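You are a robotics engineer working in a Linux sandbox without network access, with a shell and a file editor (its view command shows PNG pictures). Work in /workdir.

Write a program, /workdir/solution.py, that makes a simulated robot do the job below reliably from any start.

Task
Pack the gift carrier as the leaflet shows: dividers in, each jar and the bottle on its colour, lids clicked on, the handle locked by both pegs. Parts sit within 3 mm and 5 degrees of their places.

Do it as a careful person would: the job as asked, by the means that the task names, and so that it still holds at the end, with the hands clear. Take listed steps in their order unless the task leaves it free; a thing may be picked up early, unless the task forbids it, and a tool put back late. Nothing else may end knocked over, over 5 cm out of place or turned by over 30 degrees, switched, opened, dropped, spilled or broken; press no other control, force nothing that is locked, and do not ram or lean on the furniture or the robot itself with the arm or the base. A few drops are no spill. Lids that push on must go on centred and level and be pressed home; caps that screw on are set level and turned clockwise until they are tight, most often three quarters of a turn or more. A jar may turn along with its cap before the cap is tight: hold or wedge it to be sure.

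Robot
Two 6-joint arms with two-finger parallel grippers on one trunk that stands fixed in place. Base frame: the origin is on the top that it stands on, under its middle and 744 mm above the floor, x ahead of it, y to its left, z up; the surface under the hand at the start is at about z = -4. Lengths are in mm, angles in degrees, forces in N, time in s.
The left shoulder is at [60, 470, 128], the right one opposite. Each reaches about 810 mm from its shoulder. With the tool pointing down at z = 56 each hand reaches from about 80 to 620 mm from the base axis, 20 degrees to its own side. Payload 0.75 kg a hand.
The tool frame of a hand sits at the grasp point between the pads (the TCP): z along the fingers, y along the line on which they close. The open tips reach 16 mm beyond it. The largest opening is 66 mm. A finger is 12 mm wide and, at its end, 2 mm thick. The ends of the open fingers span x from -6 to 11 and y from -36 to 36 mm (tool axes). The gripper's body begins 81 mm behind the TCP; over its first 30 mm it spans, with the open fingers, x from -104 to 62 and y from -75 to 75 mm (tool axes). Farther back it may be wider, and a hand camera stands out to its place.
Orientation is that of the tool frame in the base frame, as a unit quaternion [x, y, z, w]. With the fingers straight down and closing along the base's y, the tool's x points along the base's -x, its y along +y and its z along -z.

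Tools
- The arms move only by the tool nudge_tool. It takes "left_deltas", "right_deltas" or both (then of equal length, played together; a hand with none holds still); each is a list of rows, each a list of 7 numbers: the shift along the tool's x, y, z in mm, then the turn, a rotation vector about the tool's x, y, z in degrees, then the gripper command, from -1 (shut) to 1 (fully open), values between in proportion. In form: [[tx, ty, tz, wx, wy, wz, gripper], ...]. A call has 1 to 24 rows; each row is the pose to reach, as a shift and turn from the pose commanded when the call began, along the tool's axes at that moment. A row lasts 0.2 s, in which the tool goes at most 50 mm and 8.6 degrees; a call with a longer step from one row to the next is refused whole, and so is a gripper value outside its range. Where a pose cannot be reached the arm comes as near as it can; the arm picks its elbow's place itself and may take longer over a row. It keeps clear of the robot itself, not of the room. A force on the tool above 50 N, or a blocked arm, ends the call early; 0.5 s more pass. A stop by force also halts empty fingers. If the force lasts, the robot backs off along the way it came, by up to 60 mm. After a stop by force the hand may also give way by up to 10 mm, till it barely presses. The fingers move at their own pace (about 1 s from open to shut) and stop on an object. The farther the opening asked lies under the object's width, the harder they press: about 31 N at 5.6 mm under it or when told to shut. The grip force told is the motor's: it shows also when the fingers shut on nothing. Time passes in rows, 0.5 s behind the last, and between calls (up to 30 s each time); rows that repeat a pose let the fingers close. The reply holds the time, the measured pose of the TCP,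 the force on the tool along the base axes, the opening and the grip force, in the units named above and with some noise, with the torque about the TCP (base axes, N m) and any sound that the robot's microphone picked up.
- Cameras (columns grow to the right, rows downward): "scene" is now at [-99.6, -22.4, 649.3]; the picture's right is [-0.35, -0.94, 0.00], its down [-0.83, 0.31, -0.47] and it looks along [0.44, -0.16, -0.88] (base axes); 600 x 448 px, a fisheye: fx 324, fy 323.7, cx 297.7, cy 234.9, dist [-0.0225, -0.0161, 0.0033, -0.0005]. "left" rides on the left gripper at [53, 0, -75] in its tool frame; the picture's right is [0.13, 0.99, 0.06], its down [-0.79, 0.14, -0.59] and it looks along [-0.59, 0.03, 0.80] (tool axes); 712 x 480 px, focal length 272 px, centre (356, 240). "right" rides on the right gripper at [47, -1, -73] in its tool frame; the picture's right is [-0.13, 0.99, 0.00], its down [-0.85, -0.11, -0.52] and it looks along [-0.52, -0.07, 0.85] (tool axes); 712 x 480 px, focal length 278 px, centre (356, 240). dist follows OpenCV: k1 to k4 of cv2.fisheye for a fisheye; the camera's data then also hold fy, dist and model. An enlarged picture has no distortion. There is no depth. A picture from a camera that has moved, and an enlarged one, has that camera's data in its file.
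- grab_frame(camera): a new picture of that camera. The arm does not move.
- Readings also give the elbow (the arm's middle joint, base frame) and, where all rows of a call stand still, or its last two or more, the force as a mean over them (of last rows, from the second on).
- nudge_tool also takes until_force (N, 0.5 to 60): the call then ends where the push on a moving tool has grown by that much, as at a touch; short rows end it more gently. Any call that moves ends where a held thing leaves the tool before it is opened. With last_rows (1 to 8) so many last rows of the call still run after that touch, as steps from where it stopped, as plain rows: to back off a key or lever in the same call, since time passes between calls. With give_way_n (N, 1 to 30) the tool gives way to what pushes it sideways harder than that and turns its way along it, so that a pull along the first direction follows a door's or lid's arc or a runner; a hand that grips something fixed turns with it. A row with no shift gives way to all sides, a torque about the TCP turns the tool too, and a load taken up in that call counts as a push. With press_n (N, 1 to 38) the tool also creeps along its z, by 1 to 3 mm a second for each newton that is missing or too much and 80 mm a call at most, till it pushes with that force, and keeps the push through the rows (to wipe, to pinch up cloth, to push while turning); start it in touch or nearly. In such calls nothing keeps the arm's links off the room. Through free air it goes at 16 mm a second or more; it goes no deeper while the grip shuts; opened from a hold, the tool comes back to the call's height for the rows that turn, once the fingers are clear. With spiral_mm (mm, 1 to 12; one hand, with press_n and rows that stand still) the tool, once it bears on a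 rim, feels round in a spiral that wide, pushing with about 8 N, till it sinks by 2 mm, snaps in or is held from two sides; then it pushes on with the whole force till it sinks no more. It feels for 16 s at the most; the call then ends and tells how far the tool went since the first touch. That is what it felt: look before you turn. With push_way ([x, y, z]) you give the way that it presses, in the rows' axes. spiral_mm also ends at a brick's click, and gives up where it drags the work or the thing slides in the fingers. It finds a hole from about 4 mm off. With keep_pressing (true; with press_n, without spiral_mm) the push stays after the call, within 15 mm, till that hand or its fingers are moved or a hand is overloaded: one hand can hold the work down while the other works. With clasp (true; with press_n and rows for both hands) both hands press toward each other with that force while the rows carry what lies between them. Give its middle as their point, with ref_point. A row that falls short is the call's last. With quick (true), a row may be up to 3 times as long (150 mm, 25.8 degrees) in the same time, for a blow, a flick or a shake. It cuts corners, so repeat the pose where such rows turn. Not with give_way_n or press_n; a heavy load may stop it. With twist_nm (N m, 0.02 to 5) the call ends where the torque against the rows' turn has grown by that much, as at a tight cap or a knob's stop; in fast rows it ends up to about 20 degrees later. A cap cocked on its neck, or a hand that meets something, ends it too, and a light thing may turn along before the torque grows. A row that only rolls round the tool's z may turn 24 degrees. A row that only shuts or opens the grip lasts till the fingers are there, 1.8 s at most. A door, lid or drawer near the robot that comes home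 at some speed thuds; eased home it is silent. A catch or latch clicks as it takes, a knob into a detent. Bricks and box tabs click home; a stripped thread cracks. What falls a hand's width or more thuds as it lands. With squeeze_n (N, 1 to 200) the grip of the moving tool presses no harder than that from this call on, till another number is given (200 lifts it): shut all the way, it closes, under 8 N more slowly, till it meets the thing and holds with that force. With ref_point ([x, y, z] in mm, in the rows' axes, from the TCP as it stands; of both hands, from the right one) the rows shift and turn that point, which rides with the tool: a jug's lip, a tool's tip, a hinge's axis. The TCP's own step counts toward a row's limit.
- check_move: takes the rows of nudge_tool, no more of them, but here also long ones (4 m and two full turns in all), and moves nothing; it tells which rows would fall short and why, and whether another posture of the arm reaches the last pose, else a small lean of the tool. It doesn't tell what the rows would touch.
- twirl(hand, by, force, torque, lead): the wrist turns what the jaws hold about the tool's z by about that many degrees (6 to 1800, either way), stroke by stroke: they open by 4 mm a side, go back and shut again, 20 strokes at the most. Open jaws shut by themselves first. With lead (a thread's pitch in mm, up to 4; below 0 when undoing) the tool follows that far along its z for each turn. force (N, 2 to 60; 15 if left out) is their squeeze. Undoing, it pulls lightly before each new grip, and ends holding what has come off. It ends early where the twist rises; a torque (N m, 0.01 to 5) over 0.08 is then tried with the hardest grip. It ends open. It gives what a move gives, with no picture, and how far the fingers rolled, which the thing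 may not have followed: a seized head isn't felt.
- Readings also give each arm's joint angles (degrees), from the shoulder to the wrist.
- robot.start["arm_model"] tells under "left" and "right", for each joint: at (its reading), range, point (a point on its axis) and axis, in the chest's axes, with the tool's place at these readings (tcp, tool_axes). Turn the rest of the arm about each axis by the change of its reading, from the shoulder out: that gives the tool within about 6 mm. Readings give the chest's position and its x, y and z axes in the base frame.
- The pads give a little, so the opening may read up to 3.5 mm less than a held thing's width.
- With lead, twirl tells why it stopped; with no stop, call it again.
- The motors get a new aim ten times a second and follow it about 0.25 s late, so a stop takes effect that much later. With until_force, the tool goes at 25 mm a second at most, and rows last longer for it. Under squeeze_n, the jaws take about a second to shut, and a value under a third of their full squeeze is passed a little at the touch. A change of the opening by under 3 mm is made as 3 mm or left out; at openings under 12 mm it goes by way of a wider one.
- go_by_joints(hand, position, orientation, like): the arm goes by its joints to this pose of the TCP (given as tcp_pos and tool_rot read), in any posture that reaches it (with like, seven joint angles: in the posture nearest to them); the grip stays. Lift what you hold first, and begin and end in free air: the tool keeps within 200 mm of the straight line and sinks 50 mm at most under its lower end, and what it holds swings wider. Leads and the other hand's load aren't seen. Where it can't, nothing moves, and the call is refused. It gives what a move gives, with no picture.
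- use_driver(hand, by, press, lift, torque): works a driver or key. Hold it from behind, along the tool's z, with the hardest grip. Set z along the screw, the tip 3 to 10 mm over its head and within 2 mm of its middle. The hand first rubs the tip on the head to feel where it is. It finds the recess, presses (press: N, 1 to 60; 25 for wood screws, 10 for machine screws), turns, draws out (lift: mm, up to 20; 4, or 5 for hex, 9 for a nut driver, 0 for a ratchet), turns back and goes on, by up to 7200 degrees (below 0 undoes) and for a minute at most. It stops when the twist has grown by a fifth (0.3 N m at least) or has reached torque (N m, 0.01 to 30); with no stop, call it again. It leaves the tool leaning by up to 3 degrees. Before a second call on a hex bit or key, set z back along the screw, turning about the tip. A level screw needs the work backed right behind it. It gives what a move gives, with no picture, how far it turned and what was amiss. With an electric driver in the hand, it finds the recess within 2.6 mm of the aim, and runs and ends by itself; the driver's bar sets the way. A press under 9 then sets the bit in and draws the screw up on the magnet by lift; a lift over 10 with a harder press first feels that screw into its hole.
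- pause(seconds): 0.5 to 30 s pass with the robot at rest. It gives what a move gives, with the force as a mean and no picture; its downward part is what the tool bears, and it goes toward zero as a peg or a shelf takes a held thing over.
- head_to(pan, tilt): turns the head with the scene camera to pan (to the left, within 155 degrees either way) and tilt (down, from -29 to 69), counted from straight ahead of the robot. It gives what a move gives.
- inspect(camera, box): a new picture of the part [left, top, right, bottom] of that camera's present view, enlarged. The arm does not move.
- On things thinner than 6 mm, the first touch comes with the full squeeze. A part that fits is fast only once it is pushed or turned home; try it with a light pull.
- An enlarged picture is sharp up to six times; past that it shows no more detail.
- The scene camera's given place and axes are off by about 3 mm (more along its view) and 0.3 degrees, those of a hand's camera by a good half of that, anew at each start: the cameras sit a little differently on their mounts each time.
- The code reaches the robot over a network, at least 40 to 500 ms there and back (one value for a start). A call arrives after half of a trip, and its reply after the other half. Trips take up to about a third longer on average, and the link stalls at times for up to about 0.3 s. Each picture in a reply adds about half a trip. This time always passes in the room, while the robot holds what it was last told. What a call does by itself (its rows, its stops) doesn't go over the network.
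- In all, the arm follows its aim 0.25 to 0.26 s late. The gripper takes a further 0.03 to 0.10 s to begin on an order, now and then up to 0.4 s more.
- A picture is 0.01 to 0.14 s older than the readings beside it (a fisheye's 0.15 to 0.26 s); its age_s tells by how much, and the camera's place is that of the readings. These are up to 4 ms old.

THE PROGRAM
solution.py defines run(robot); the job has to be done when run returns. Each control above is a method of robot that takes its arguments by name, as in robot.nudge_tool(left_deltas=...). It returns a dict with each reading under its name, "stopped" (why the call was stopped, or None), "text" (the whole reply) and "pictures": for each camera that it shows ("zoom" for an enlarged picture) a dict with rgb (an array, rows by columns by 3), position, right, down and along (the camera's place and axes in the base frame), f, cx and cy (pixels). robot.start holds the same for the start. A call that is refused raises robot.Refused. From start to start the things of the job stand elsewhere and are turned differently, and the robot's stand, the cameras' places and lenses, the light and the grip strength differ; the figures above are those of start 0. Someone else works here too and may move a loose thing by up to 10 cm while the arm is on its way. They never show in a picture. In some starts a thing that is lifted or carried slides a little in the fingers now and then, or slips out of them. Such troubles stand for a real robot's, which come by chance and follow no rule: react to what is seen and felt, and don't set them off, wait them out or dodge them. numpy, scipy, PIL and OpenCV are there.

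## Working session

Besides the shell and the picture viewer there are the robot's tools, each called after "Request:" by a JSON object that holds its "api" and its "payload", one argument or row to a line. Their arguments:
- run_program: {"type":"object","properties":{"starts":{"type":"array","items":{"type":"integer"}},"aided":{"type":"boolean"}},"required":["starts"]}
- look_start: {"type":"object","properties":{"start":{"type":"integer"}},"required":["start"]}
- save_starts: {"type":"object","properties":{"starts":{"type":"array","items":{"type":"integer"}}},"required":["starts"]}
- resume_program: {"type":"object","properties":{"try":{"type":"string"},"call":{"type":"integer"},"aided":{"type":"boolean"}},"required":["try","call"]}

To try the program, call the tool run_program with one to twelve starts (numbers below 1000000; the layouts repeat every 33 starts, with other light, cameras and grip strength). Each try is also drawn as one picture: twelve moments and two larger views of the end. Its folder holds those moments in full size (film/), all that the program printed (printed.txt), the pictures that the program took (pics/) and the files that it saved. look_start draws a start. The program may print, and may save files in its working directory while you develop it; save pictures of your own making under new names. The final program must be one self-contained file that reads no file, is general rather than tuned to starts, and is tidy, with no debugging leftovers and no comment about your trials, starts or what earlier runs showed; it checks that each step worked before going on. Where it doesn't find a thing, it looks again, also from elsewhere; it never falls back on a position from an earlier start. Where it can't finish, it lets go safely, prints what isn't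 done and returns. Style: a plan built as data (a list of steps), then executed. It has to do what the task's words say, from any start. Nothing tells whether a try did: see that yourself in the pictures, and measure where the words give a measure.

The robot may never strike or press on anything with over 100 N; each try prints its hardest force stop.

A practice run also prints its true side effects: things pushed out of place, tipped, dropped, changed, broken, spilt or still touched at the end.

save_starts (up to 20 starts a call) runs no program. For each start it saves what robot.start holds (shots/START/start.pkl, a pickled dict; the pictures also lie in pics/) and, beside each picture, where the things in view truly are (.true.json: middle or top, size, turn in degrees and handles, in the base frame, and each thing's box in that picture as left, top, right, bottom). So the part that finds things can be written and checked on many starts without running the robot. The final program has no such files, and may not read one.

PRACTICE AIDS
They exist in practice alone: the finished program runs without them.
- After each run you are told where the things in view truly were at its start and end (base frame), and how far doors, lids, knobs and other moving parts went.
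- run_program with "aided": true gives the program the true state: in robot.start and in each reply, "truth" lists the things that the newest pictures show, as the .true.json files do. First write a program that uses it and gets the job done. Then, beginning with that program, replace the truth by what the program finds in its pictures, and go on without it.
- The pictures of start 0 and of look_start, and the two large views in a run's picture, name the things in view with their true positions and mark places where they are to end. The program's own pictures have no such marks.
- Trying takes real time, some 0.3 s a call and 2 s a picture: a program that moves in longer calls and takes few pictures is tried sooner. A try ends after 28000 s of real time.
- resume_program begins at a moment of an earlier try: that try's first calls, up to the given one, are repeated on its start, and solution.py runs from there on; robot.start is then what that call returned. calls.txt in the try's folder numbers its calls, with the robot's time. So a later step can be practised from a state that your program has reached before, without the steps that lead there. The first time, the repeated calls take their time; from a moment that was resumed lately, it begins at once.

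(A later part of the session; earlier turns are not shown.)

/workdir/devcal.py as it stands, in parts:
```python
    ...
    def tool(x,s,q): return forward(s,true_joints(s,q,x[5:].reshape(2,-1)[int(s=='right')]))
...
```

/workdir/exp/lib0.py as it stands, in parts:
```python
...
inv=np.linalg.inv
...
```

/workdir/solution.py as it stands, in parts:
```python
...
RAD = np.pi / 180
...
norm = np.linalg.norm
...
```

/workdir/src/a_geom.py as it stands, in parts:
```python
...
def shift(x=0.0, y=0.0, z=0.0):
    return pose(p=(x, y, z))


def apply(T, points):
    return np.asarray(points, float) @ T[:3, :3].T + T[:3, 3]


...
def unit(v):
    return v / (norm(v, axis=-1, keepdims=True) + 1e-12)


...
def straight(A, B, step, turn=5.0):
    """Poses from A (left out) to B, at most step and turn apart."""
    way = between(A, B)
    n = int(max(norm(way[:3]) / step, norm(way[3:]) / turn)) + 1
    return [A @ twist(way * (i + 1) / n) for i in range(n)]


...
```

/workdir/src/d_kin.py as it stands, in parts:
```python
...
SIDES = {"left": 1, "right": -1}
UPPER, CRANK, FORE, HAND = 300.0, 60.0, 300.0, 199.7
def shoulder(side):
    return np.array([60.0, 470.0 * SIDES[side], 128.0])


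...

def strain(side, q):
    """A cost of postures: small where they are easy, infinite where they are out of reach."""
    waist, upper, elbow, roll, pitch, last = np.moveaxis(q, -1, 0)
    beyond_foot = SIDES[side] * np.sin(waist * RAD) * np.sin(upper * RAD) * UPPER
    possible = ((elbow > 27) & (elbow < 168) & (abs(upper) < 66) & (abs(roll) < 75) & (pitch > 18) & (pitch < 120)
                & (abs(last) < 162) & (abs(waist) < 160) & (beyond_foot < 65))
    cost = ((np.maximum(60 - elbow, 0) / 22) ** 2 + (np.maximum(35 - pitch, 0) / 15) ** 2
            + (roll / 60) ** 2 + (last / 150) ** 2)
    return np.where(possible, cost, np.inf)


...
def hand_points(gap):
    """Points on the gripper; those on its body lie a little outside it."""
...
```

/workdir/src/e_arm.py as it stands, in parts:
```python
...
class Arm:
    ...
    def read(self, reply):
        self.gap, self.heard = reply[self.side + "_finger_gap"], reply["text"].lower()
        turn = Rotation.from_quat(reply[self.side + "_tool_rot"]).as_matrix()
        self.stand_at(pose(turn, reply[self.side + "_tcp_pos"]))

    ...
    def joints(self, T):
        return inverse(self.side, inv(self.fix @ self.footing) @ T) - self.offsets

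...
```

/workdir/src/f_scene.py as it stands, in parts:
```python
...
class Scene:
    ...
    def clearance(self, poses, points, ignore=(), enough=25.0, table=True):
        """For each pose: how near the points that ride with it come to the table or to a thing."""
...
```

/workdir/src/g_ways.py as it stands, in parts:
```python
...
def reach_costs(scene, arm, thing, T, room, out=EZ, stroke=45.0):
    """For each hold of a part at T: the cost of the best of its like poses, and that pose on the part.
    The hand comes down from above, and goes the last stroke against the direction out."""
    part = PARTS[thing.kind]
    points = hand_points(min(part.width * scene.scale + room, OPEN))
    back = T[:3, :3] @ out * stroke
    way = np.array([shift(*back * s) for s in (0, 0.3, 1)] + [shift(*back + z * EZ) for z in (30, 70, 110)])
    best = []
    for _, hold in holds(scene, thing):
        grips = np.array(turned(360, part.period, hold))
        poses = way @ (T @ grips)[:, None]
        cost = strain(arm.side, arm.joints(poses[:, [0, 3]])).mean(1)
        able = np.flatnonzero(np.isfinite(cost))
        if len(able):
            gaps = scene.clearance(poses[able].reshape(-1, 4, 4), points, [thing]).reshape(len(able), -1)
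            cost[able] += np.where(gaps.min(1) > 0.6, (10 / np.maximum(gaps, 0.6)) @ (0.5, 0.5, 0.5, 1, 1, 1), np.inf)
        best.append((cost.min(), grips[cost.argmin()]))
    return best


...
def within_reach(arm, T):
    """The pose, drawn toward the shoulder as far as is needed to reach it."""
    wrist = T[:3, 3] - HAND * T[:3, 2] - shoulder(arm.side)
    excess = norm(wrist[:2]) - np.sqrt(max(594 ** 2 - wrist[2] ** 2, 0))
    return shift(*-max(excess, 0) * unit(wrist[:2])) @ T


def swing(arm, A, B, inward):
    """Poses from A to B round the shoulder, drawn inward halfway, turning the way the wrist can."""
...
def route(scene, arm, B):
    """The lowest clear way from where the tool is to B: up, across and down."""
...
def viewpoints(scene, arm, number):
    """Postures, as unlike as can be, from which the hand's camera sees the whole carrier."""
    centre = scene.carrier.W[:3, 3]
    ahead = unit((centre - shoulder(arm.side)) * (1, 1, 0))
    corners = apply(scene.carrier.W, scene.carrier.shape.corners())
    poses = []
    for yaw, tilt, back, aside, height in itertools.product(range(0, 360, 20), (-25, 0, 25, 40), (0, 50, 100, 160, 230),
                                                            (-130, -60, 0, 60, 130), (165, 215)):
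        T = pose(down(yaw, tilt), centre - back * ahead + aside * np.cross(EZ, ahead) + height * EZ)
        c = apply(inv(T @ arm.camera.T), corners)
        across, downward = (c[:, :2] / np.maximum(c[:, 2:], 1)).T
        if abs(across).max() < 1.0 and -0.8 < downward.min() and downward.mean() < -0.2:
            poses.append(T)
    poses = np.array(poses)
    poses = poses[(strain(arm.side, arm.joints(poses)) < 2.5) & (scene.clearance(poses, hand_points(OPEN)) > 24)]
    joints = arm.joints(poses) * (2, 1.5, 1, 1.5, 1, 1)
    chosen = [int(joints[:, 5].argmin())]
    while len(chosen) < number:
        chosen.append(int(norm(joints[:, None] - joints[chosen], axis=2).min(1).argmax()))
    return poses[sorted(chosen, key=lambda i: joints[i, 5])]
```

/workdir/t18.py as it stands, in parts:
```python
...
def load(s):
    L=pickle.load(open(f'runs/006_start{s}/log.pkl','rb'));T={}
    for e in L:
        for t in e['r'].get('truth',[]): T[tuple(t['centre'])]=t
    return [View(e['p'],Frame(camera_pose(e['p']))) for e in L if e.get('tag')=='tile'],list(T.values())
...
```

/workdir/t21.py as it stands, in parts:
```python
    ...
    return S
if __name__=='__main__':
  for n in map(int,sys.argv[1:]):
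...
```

View /workdir/tmp/m.png

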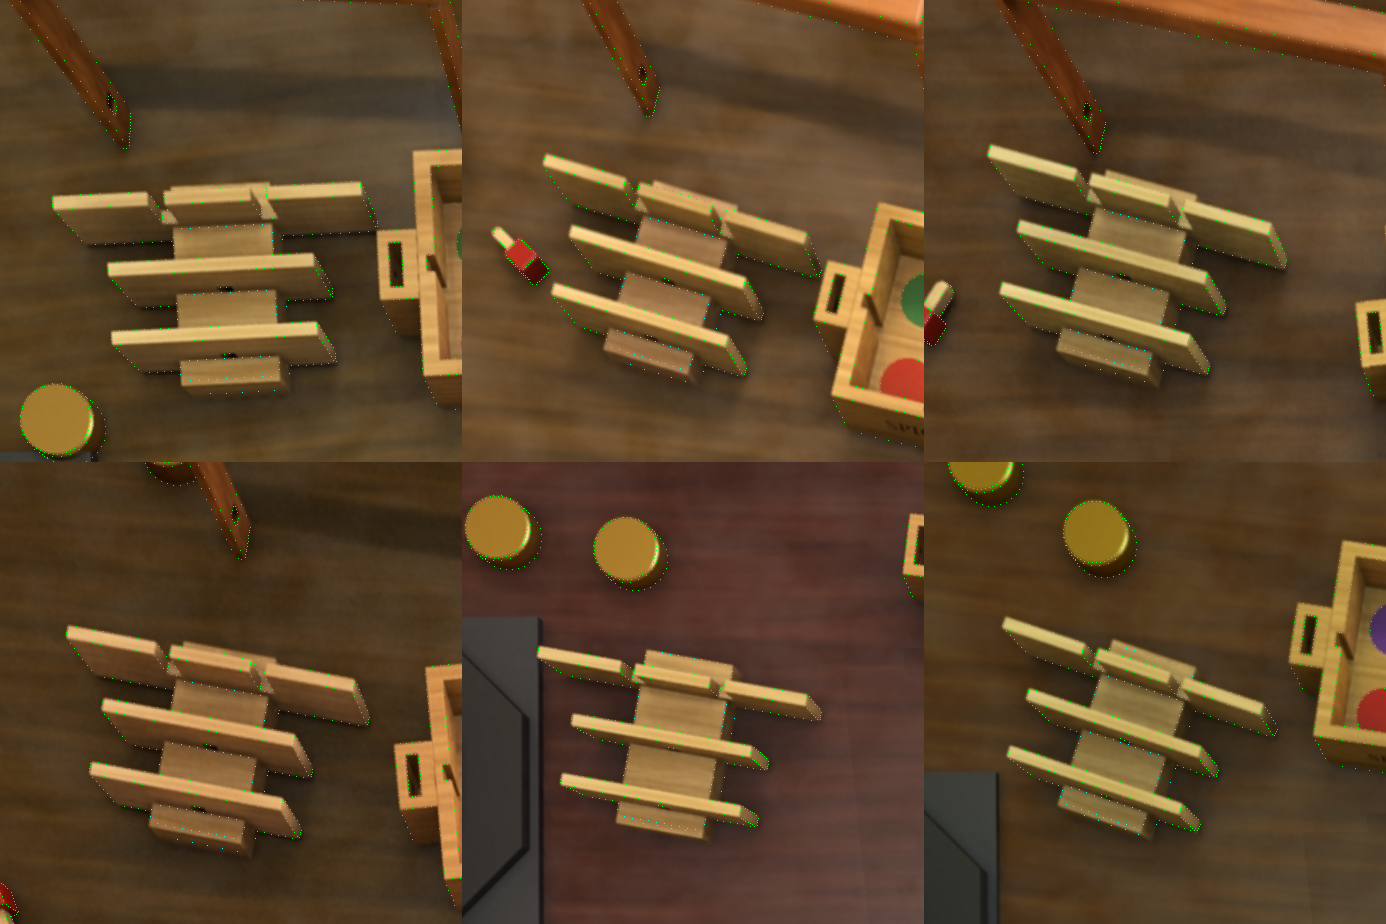

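```bash
cd /workdir && cat > t23.py <<'E'
import t21
from t21 import *
_route=route
def route2(scene,arm,B):
    try: return _route(scene,arm,B)
    except Setback:
        A, points, ignore = arm.tool.T, hand_points(max(arm.gap, arm.opening)), [arm.tool]
        if arm.held: points = np.vstack([points, apply(inv(A) @ arm.held.W, arm.held.shape.points[::2])])
        print('NOWAY',arm.held and arm.held.kind,A[:3,3],B[:3,3],arm.joints(A).round(),arm.joints(B).round(),scene.clearance([A,B],points,ignore))
        for height in (150,220,300):
          for inward in (0,-70):
            C, D = (within_reach(arm, shift(z=height - T[2, 3]) @ T) if T[2, 3] < height else T for T in (A, B))
            up, across, drop = straight(A, C, 14), swing(arm, C, D, inward), straight(D, B, 14)
            q=arm.joints(np.array(across));bad=~np.isfinite(strain(arm.side,q))
            print('  ',height,inward,bad.sum(),q[bad][:1].round(),[round(scene.clearance(x,points,ignore).min()) for x in(up,across,drop)])
        raise
src=open('t21.py').read().split("if __name__=='__main__':")[1].replace('route(','route2(')
exec('if 1:'+src)
E
python3 t23.py 1 2 3 4 5 > tmp/o1.txt 2>&1 & python3 t23.py 6 8 11 12 > tmp/o2.txt 2>&1; wait; cat tmp/o1.txt tmp/o2.txt | grep -v yaw | sed 's/\.00//g' | cut -c1-190
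```

```text
NOWAY peg [ 151.30  324.91   55.29] [ 149.12    0.88   30.34] [-73  -0 135  14  79  17] [-73  56  44 -17 112 -30] [ 25  13.97]
   150 0 3 [[-71  38  55 -13 121 -22]] [25, 25, 14]
   150 -70 10 [[-69  36  58  -2 121  -3]] [25, 25, 14]
   220 0 9 [[-73 -16 115  15 113  25]] [25, 25, 14]
   220 -70 16 [[-73 -16 115  15 113  25]] [25, 25, 14]
   300 0 12 [[-73 -16 101  17 128  30]] [25, 25, 14]
   300 -70 19 [[-73 -16 101  17 128  30]] [25, 25, 14]
NOWAY None [ 330 -500  280] [ -75.95 -256.81   61] [ -6 -16  97   0  99  -6] [123 -10 135  -0  55   3] [ 25  25]
   150 0 16 [[ 45 -18 109  -0  89  -3]] [25, 25, 25]
   150 -70 4 [[108 -14 117  -0  77   2]] [25, 25, 25]
   220 0 15 [[ 47 -18 104  -0  94  -3]] [25, 25, 25]
   220 -70 5 [[103 -14 104  -0  89   1]] [25, 25, 25]
   300 0 14 [[ 53 -17  94  -0 103  -2]] [25, 25, 25]
   300 -70 4 [[108 -14  91  -0 103   2]] [25, 25, 25]
NOWAY None [ 330 -500  280] [ 129.63 -189.63   62.20] [ -6 -16  97   0  99  -6] [ 60  -7 136  31  49 -95] [ 25   8.08]
   150 0 8 [[ 39 -21 119  12  72 -52]] [25, 25, 8]
   150 -70 2 [[ 58 -15 123  24  66 -79]] [25, 25, 8]
   220 0 9 [[ 36 -22 110  10  81 -46]] [25, 25, 8]
   220 -70 3 [[ 55 -16 110  20  78 -69]] [25, 25, 8]
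   300 0 8 [[ 39 -21  99  12  92 -47]] [25, 25, 8]
   300 -70 3 [[ 55 -16  96  20  91 -64]] [25, 25, 8]
NOWAY None [ 330  440  280] [ 143.16  254.39   76.52] [ -6 -16  97   0  99  -6] [-75  -9 132   7  67  31] [ 25  25]
   150 0 6 [[-52 -16 115   3  89  22]] [25, 25, 25]
   150 -70 1 [[-75 -16 123   7  83  33]] [25, 25, 25]
   220 0 6 [[-52 -17 106   3  98  23]] [25, 25, 25]
   220 -70 2 [[-70 -15 108   6  97  32]] [25, 25, 25]
   300 0 5 [[-56 -16  93   4 110  26]] [25, 25, 25]
   300 -70 2 [[-70 -14  92   6 111  34]] [25, 25, 25]
NOWAY None [ 330 -500  280] [  86.20 -289.85   60.52] [ -6 -16  97   0  99  -6] [ 80  -6 135   2  75   4] [ 25  25]
   150 0 7 [[ 52 -17 116   1  97   2]] [25, 25, 25]
   150 -70 2 [[ 76 -13 122   2  95   4]] [25, 25, 25]
   220 0 7 [[ 50 -17 107   0 106   2]] [25, 25, 25]
   220 -70 3 [[ 72 -14 108   2 107   4]] [25, 25, 25]
   300 0 6 [[ 55 -17  95   1 118   3]] [25, 25, 25]
   300 -70 4 [[ 67 -11  91   1 121   4]] [25, 25, 25]
NOWAY None [ 330  440  280] [ 192.25  385.31   57.16] [ -6 -16  97   0  99  -6] [-32 -19 146  -0  65  -2] [ 25  25]
   150 0 2 [[-29 -28 130  -0  89  -2]] [25, 25, 25]
   150 -70 1 [[-32 -29 133  -0  88  -2]] [25, 25, 25]
   220 0 2 [[-28 -29 118  -0 101  -3]] [25, 25, 25]
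   220 -70 2 [[-30 -27 117  -0 101  -2]] [25, 25, 25]
   300 0 1 [[-32 -29 104  -0 117  -2]] [25, 25, 25]
   300 -70 1 [[-32 -29 104  -0 117  -2]] [25, 25, 25]
NOWAY None [ 330 -500  280] [ 212.81 -277.47   56.08] [ -6 -16  97   0  99  -6] [ 52 -10 137  -0  54 -61] [ 25  25]
   150 0 4 [[ 41 -20 121  -0  79 -51]] [25, 25, 25]
   150 -70 2 [[ 48 -17 121  -0  76 -57]] [25, 25, 25]
   220 0 4 [[ 41 -21 111  -0  90 -51]] [25, 25, 25]
   220 -70 2 [[ 48 -19 110  -0  88 -57]] [25, 25, 25]
   300 0 3 [[ 45 -19  96  -0 103 -54]] [25, 25, 25]
   300 -70 2 [[ 48 -17  94  -0 103 -57]] [25, 25, 25]
NOWAY None [ 330.80  440.60  270.90] [ 116.44  248.40   74.33] [ -6 -15  98   0  99  -6] [-79  -8 131   5  68  19] [ 25  25]
   150 0 6 [[-54 -16 115   2  90  13]] [25, 25, 25]
   150 -70 1 [[-79 -15 122   4  84  20]] [25, 25, 25]
   220 0 6 [[-54 -17 106   2  99  13]] [25, 25, 25]
   220 -70 2 [[-75 -15 108   4  98  20]] [25, 25, 25]
   300 0 5 [[-59 -15  93   3 111  15]] [25, 25, 25]
   300 -70 2 [[-75 -14  92   4 113  21]] [25, 25, 25]
NOWAY None [ 330  440  280] [  39.57  243.49   74.32] [ -6 -16  97   0  99  -6] [-96  -8 131   1  69   4] [ 25  25]
   150 0 10 [[-51 -17 110  -0  92  -1]] [25, 25, 25]
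   150 -70 2 [[-91 -13 119   1  86   4]] [25, 25, 25]
   220 0 9 [[-53 -17 104  -0  99  -0]] [25, 25, 25]
   220 -70 3 [[-87 -13 105   1  99   4]] [25, 25, 25]
   300 0 8 [[-59 -16  93   0 110   0]] [25, 25, 25]
   300 -70 2 [[-91 -14  92   1 113   4]] [25, 25, 25]
NOWAY None [ 330  440  280] [ 223.54  383.50   59.53] [ -6 -16  97   0  99  -6] [-28 -23 147  -0  56   2] [ 25  25]
   150 0 1 [[-28 -32 134  -0  78   2]] [25, 25, 25]
   150 -70 1 [[-28 -32 134  -0  78   2]] [25, 25, 25]
   220 0 1 [[-28 -33 122  -0  92   2]] [25, 25, 25]
   220 -70 1 [[-28 -33 122  -0  92   2]] [25, 25, 25]
   300 0 1 [[-28 -31 105  -0 106   2]] [25, 25, 25]
   300 -70 1 [[-28 -31 105  -0 106   2]] [25, 25, 25]
NOWAY None [ 330 -500  280] [ 109.66 -169.21   64.15] [ -6 -16  97   0  99  -6] [ 81  -8 133  -2  43   8] [ 25  25]
   150 0 8 [[ 49 -17 114  -0  75   1]] [25, 25, 25]
   150 -70 2 [[ 77 -14 120  -1  63   6]] [25, 25, 25]
   220 0 8 [[ 47 -18 106  -0  84   1]] [25, 25, 25]
   220 -70 3 [[ 73 -14 106  -1  77   5]] [25, 25, 25]
   300 0 7 [[ 52 -16  94  -0  95   2]] [25, 25, 25]
   300 -70 2 [[ 77 -15  93  -1  91   6]] [25, 25, 25]
NOWAY None [ 330 -500  280] [  69.68 -216.47   55.90] [ -6 -16  97   0  99  -6] [ 97  -8 135 -15  55 106] [ 25  25]
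   150 0 11 [[ 38 -21 113  -3  84  38]] [25, 25, 25]
   150 -70 4 [[ 81 -14 117 -10  76  83]] [25, 25, 25]
   220 0 11 [[ 38 -21 107  -3  90  38]] [25, 25, 25]
   220 -70 5 [[ 75 -14 104  -9  87  76]] [25, 25, 25]
   300 0 10 [[ 44 -20  97  -4  99  43]] [25, 25, 25]
   300 -70 4 [[ 81 -14  92 -10 100  79]] [25, 25, 25]
NOWAY None [ 330 -500  280] [ 133.63 -189.44   66.40] [ -6 -16  97   0  99  -6] [ 71 -10 135  10  45 -40] [ 25  25]
   150 0 7 [[ 44 -19 116   3  76 -24]] [25, 25, 25]
   150 -70 2 [[ 67 -15 121   7  65 -35]] [25, 25, 25]
   220 0 7 [[ 44 -19 108   3  84 -24]] [25, 25, 25]
   220 -70 3 [[ 63 -15 107   6  79 -31]] [25, 25, 25]
   300 0 6 [[ 47 -18  95   3  95 -24]] [25, 25, 25]
   300 -70 3 [[ 63 -14  92   5  93 -30]] [25, 25, 25]
```

```bash
cd /workdir && cat devcal.py | head -50; python3 - <<'E'
import pickle
s=pickle.load(open('/workdir/shots/0/start.pkl','rb'))
print([ (j['range']) for j in s['arm_model']['left']['joints']] if 'joints' in s['arm_model']['left'] else s['arm_model']['left'].keys())
E
```

```text
from refine import *
from t5 import carrier_shape,D0
from scipy.optimize import least_squares
D0.update(gw=4.75,s0=105,s1=112.6,sr=18.8,sz=10.35,hz=28.7,hw=4,hh=4)
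CS=carrier_shape(**D0)
def calib(L,gain=0.2,verbose=True):
    tr=[t for t in L[0]['r']['truth'] if t['name']=='gift carrier'][0];k=tr['size'][0]/238
    car=Thing('carrier',CS.scaled(k),pose(rz(tr['yaw']),[*tr['centre'][:2],tr['foot_top_z'][0]]))
    obs=[];C={}
    for s in SIDES:
        Cs=[inv(e['read'])@camera_pose(e['p']) for e in L if e['kind']=='pic' and e['cam']==s]
        C[s]=Cs[0]@twist(np.mean([between(Cs[0],c) for c in Cs],0))
    for e in L:
        if e.get('tag') in('kin','sock'):
            s=e['cam'];v=View(e['p'],Frame(camera_pose(e['p'])));darkmask(v)
            q=inverse(s,v.frame.T@inv(C[s]))
            fit([v],[car],{v.frame:spread(8,8,8,3,3,3)});c,sh=fit([v],[car],{v.frame:spread(3,3,3,1,1,1)})
            if sh[car][0]>0.8: obs.append((s,q,inv(car.T)@v.frame.T,inv(np.linalg.cholesky(c[v.frame]+spread(.15,.15,.15,.04,.04,.04)))))
    pri=np.array([1,1,1,1,.002]+2*([.7,.7,.7,2,2,2]+[0,.05,.15,.3,.3,0]+[gain]*6+[2,2,2,.2,.2,.2]))
    def tool(x,s,q): return forward(s,true_joints(s,q,x[5:].reshape(2,-1)[int(s=='right')]))
    def mount(x,s): return twist(x[5:].reshape(2,-1)[int(s=='right')][18:])@C[s]
    def res(u,raw=False):
        x=u*pri;out=[]
        for s,q,rel,Wt in obs:
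            r=between(car.T@pose(rz(x[3]),x[:3])@pose(rel[:3,:3],rel[:3,3]*(1+x[4])),tool(x,s,q)@mount(x,s));out.append(r if raw else Wt@r)
        return np.array(out) if raw else np.concatenate(out+[u])
    u=least_squares(res,0*pri,method='lm').x;x=u*pri
    if verbose: print(len(obs),x[:5],'\n',x[5:].reshape(2,-1),'\n',res(u,True).std(0))
    car.T=car.T@pose(rz(x[3]),x[:3])
    cam=Frame(np.eye(4))
    for e in L:
        if e['kind']=='pic':
            s=e['cam']
            if s=='scene': e['v']=View(e['p'],Frame(camera_pose(e['p']),cam))
            else: e['v']=View(e['p'],Frame(mount(x,s),Frame(tool(x,s,inverse(s,camera_pose(e['p'])@inv(C[s]))))))
            if e.get('tag')=='grip': e['tool']=tool(x,'right',inverse('right',e['read']))
    fit([e['v'] for e in L if e.get('tag')=='car'],[car],{cam:spread(5,5,5,.3,.3,.3)})
    return car
def pv(v,T,ur,vr,res=0.2,grid=10,gamma=1):
    us=np.arange(ur[0],ur[1],res);vs=np.arange(vr[1],vr[0],-res)
    X=T[:3,3]+us[None,:,None]*T[:3,0]+vs[:,None,None]*T[:3,1]
    uv=v.project(X).astype(np.float32)
    o=cv2.remap(v.rgb,uv[...,0],uv[...,1],cv2.INTER_CUBIC)[:,:,::-1]
    o=np.ascontiguousarray((255*(o/255)**gamma).astype(np.uint8))
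    for u in np.arange(np.ceil(ur[0]/grid)*grid,ur[1],grid):
        cv2.putText(o,'%d'%u,(int((u-ur[0])/res)-8,10),0,0.35,(255,255,255))
        for w in np.arange(np.ceil(vr[0]/grid)*grid,vr[1],grid): cv2.drawMarker(o,(int(round((u-ur[0])/res)),int(round((vr[1]-w)/res))),(255,255,0),0,4)
    for w in np.arange(np.ceil(vr[0]/grid)*grid,vr[1],grid): cv2.putText(o,'%d'%w,(0,int((vr[1]-w)/res)+4),0,0.35,(255,255,255))
    return o
dict_keys(['at', 'range', 'point', 'axis', 'slides', 'tcp', 'tool_axes'])
```

```bash
cd /workdir && python3 - <<'E'
import re,pickle
s=pickle.load(open('/workdir/shots/0/start.pkl','rb'));print(s['arm_model']['left']['range'])
def sub(f,a,b):
    t=open(f).read();assert t.count(a)==1,(f,a,t.count(a));open(f,'w').write(t.replace(a,b))
sub('src/d_kin.py','''def strain(side, q):
    """A cost of postures: small where they are easy, infinite where they are out of reach."""
    waist, upper, elbow, roll, pitch, last = np.moveaxis(q, -1, 0)
    beyond_foot = SIDES[side] * np.sin(waist * RAD) * np.sin(upper * RAD) * UPPER
    possible = ((elbow > 27) & (elbow < 168) & (abs(upper) < 66) & (abs(roll) < 75) & (pitch > 18) & (pitch < 120)
                & (abs(last) < 162) & (abs(waist) < 160) & (beyond_foot < 65))
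''','''def strain(side, q, spare=0.0):
    """A cost of postures: small where they are easy, infinite where a joint has less than spare to go."""
    waist, upper, elbow, roll, pitch, last = np.moveaxis(q, -1, 0)
    beyond_foot = SIDES[side] * np.sin(waist * RAD) * upper
    possible = np.min([elbow - 23, 170 - elbow, 72 - abs(upper), 82 - abs(roll), pitch - 13, 124 - pitch,
                       170 - abs(last), 165 - abs(waist), 16 - beyond_foot], axis=0) > spare
''')
sub('src/g_ways.py','''    """The pose, drawn toward the shoulder as far as is needed to reach it."""
    wrist = T[:3, 3] - HAND * T[:3, 2] - shoulder(arm.side)
    excess = norm(wrist[:2]) - np.sqrt(max(594 ** 2 - wrist[2] ** 2, 0))
    return shift(*-max(excess, 0) * unit(wrist[:2])) @ T
''','''    """The pose, shifted toward or away from the shoulder as little as is needed to reach it."""
    away = unit((T[:3, 3] - HAND * T[:3, 2] - shoulder(arm.side))[:2])
    nearby = (shift(*d * away) @ T for d in sorted(range(-120, 130, 8), key=abs))
    return next((P for P in nearby if np.isfinite(strain(arm.side, arm.joints(P)))), T)
''')
sub('src/g_ways.py','strain(arm.side, arm.joints(poses[:, [0, 3]])).mean(1)','strain(arm.side, arm.joints(poses[:, [0, 3]]), 6).mean(1)')
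sub('src/f_scene.py','strain(arm.side, arm.joints(poses)) < 2.5','strain(arm.side, arm.joints(poses), 6) < 2.5')
E
cat > ed.py <<'E'
def sub(f,a,b):
    f='/workdir/src/'+f if not f.startswith('/') else f
    t=open(f).read();assert t.count(a)==1,(f,a[:60],t.count(a));open(f,'w').write(t.replace(a,b))
def cut(f,a,b,new):
    """replace from marker a up to (not including) marker b (None: end of file)"""
    f='/workdir/src/'+f if not f.startswith('/') else f
    t=open(f).read();assert t.count(a)==1,(f,a,t.count(a));i=t.index(a);j=len(t) if b is None else t.index(b,i+1)
    open(f,'w').write(t[:i]+new+t[j:])
E
head -c 1500 runs/006_start2/calls.txt; ls runs/006_start2/pics | head -8; cat runs/006_start2/pics/$(ls runs/006_start2/pics | grep json | sed -n 6p) | head -c 600
```

```text
[[-175.0, 175.0], [-104.0, 70.0], [0.0, 0.0], [2.0, 178.0], [-175.0, 175.0], [-105.0, 126.0], [-175.0, 175.0]]
1 1.8 s go_by_joints
2 3.2 s go_by_joints
3 4.6 s head_to
4 4.7 s grab_frame
5 4.7 s inspect
6 4.8 s inspect
7 4.9 s inspect
8 5.0 s inspect
9 5.1 s inspect
10 5.2 s inspect
000_left.json
000_left.png
000_right.json
000_right.png
000_scene.json
000_scene.png
004_scene.json
004_scene.png
{"position": [-97.7, -0.1, 646.8], "right": [-0.0016, -1.0, 0.0], "down": [-0.898, 0.0014, -0.4399], "along": [0.4399, -0.0007, -0.898], "f": 896.5, "cx": 301.8, "cy": 41.4, "age_s": 0.198}Traceback (most recent call last):
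  File "<stdin>", line 28, in <module>
  File "<stdin>", line 4, in sub
AssertionError: ('src/f_scene.py', 'strain(arm.side, arm.joints(poses)) < 2.5', 0)
```

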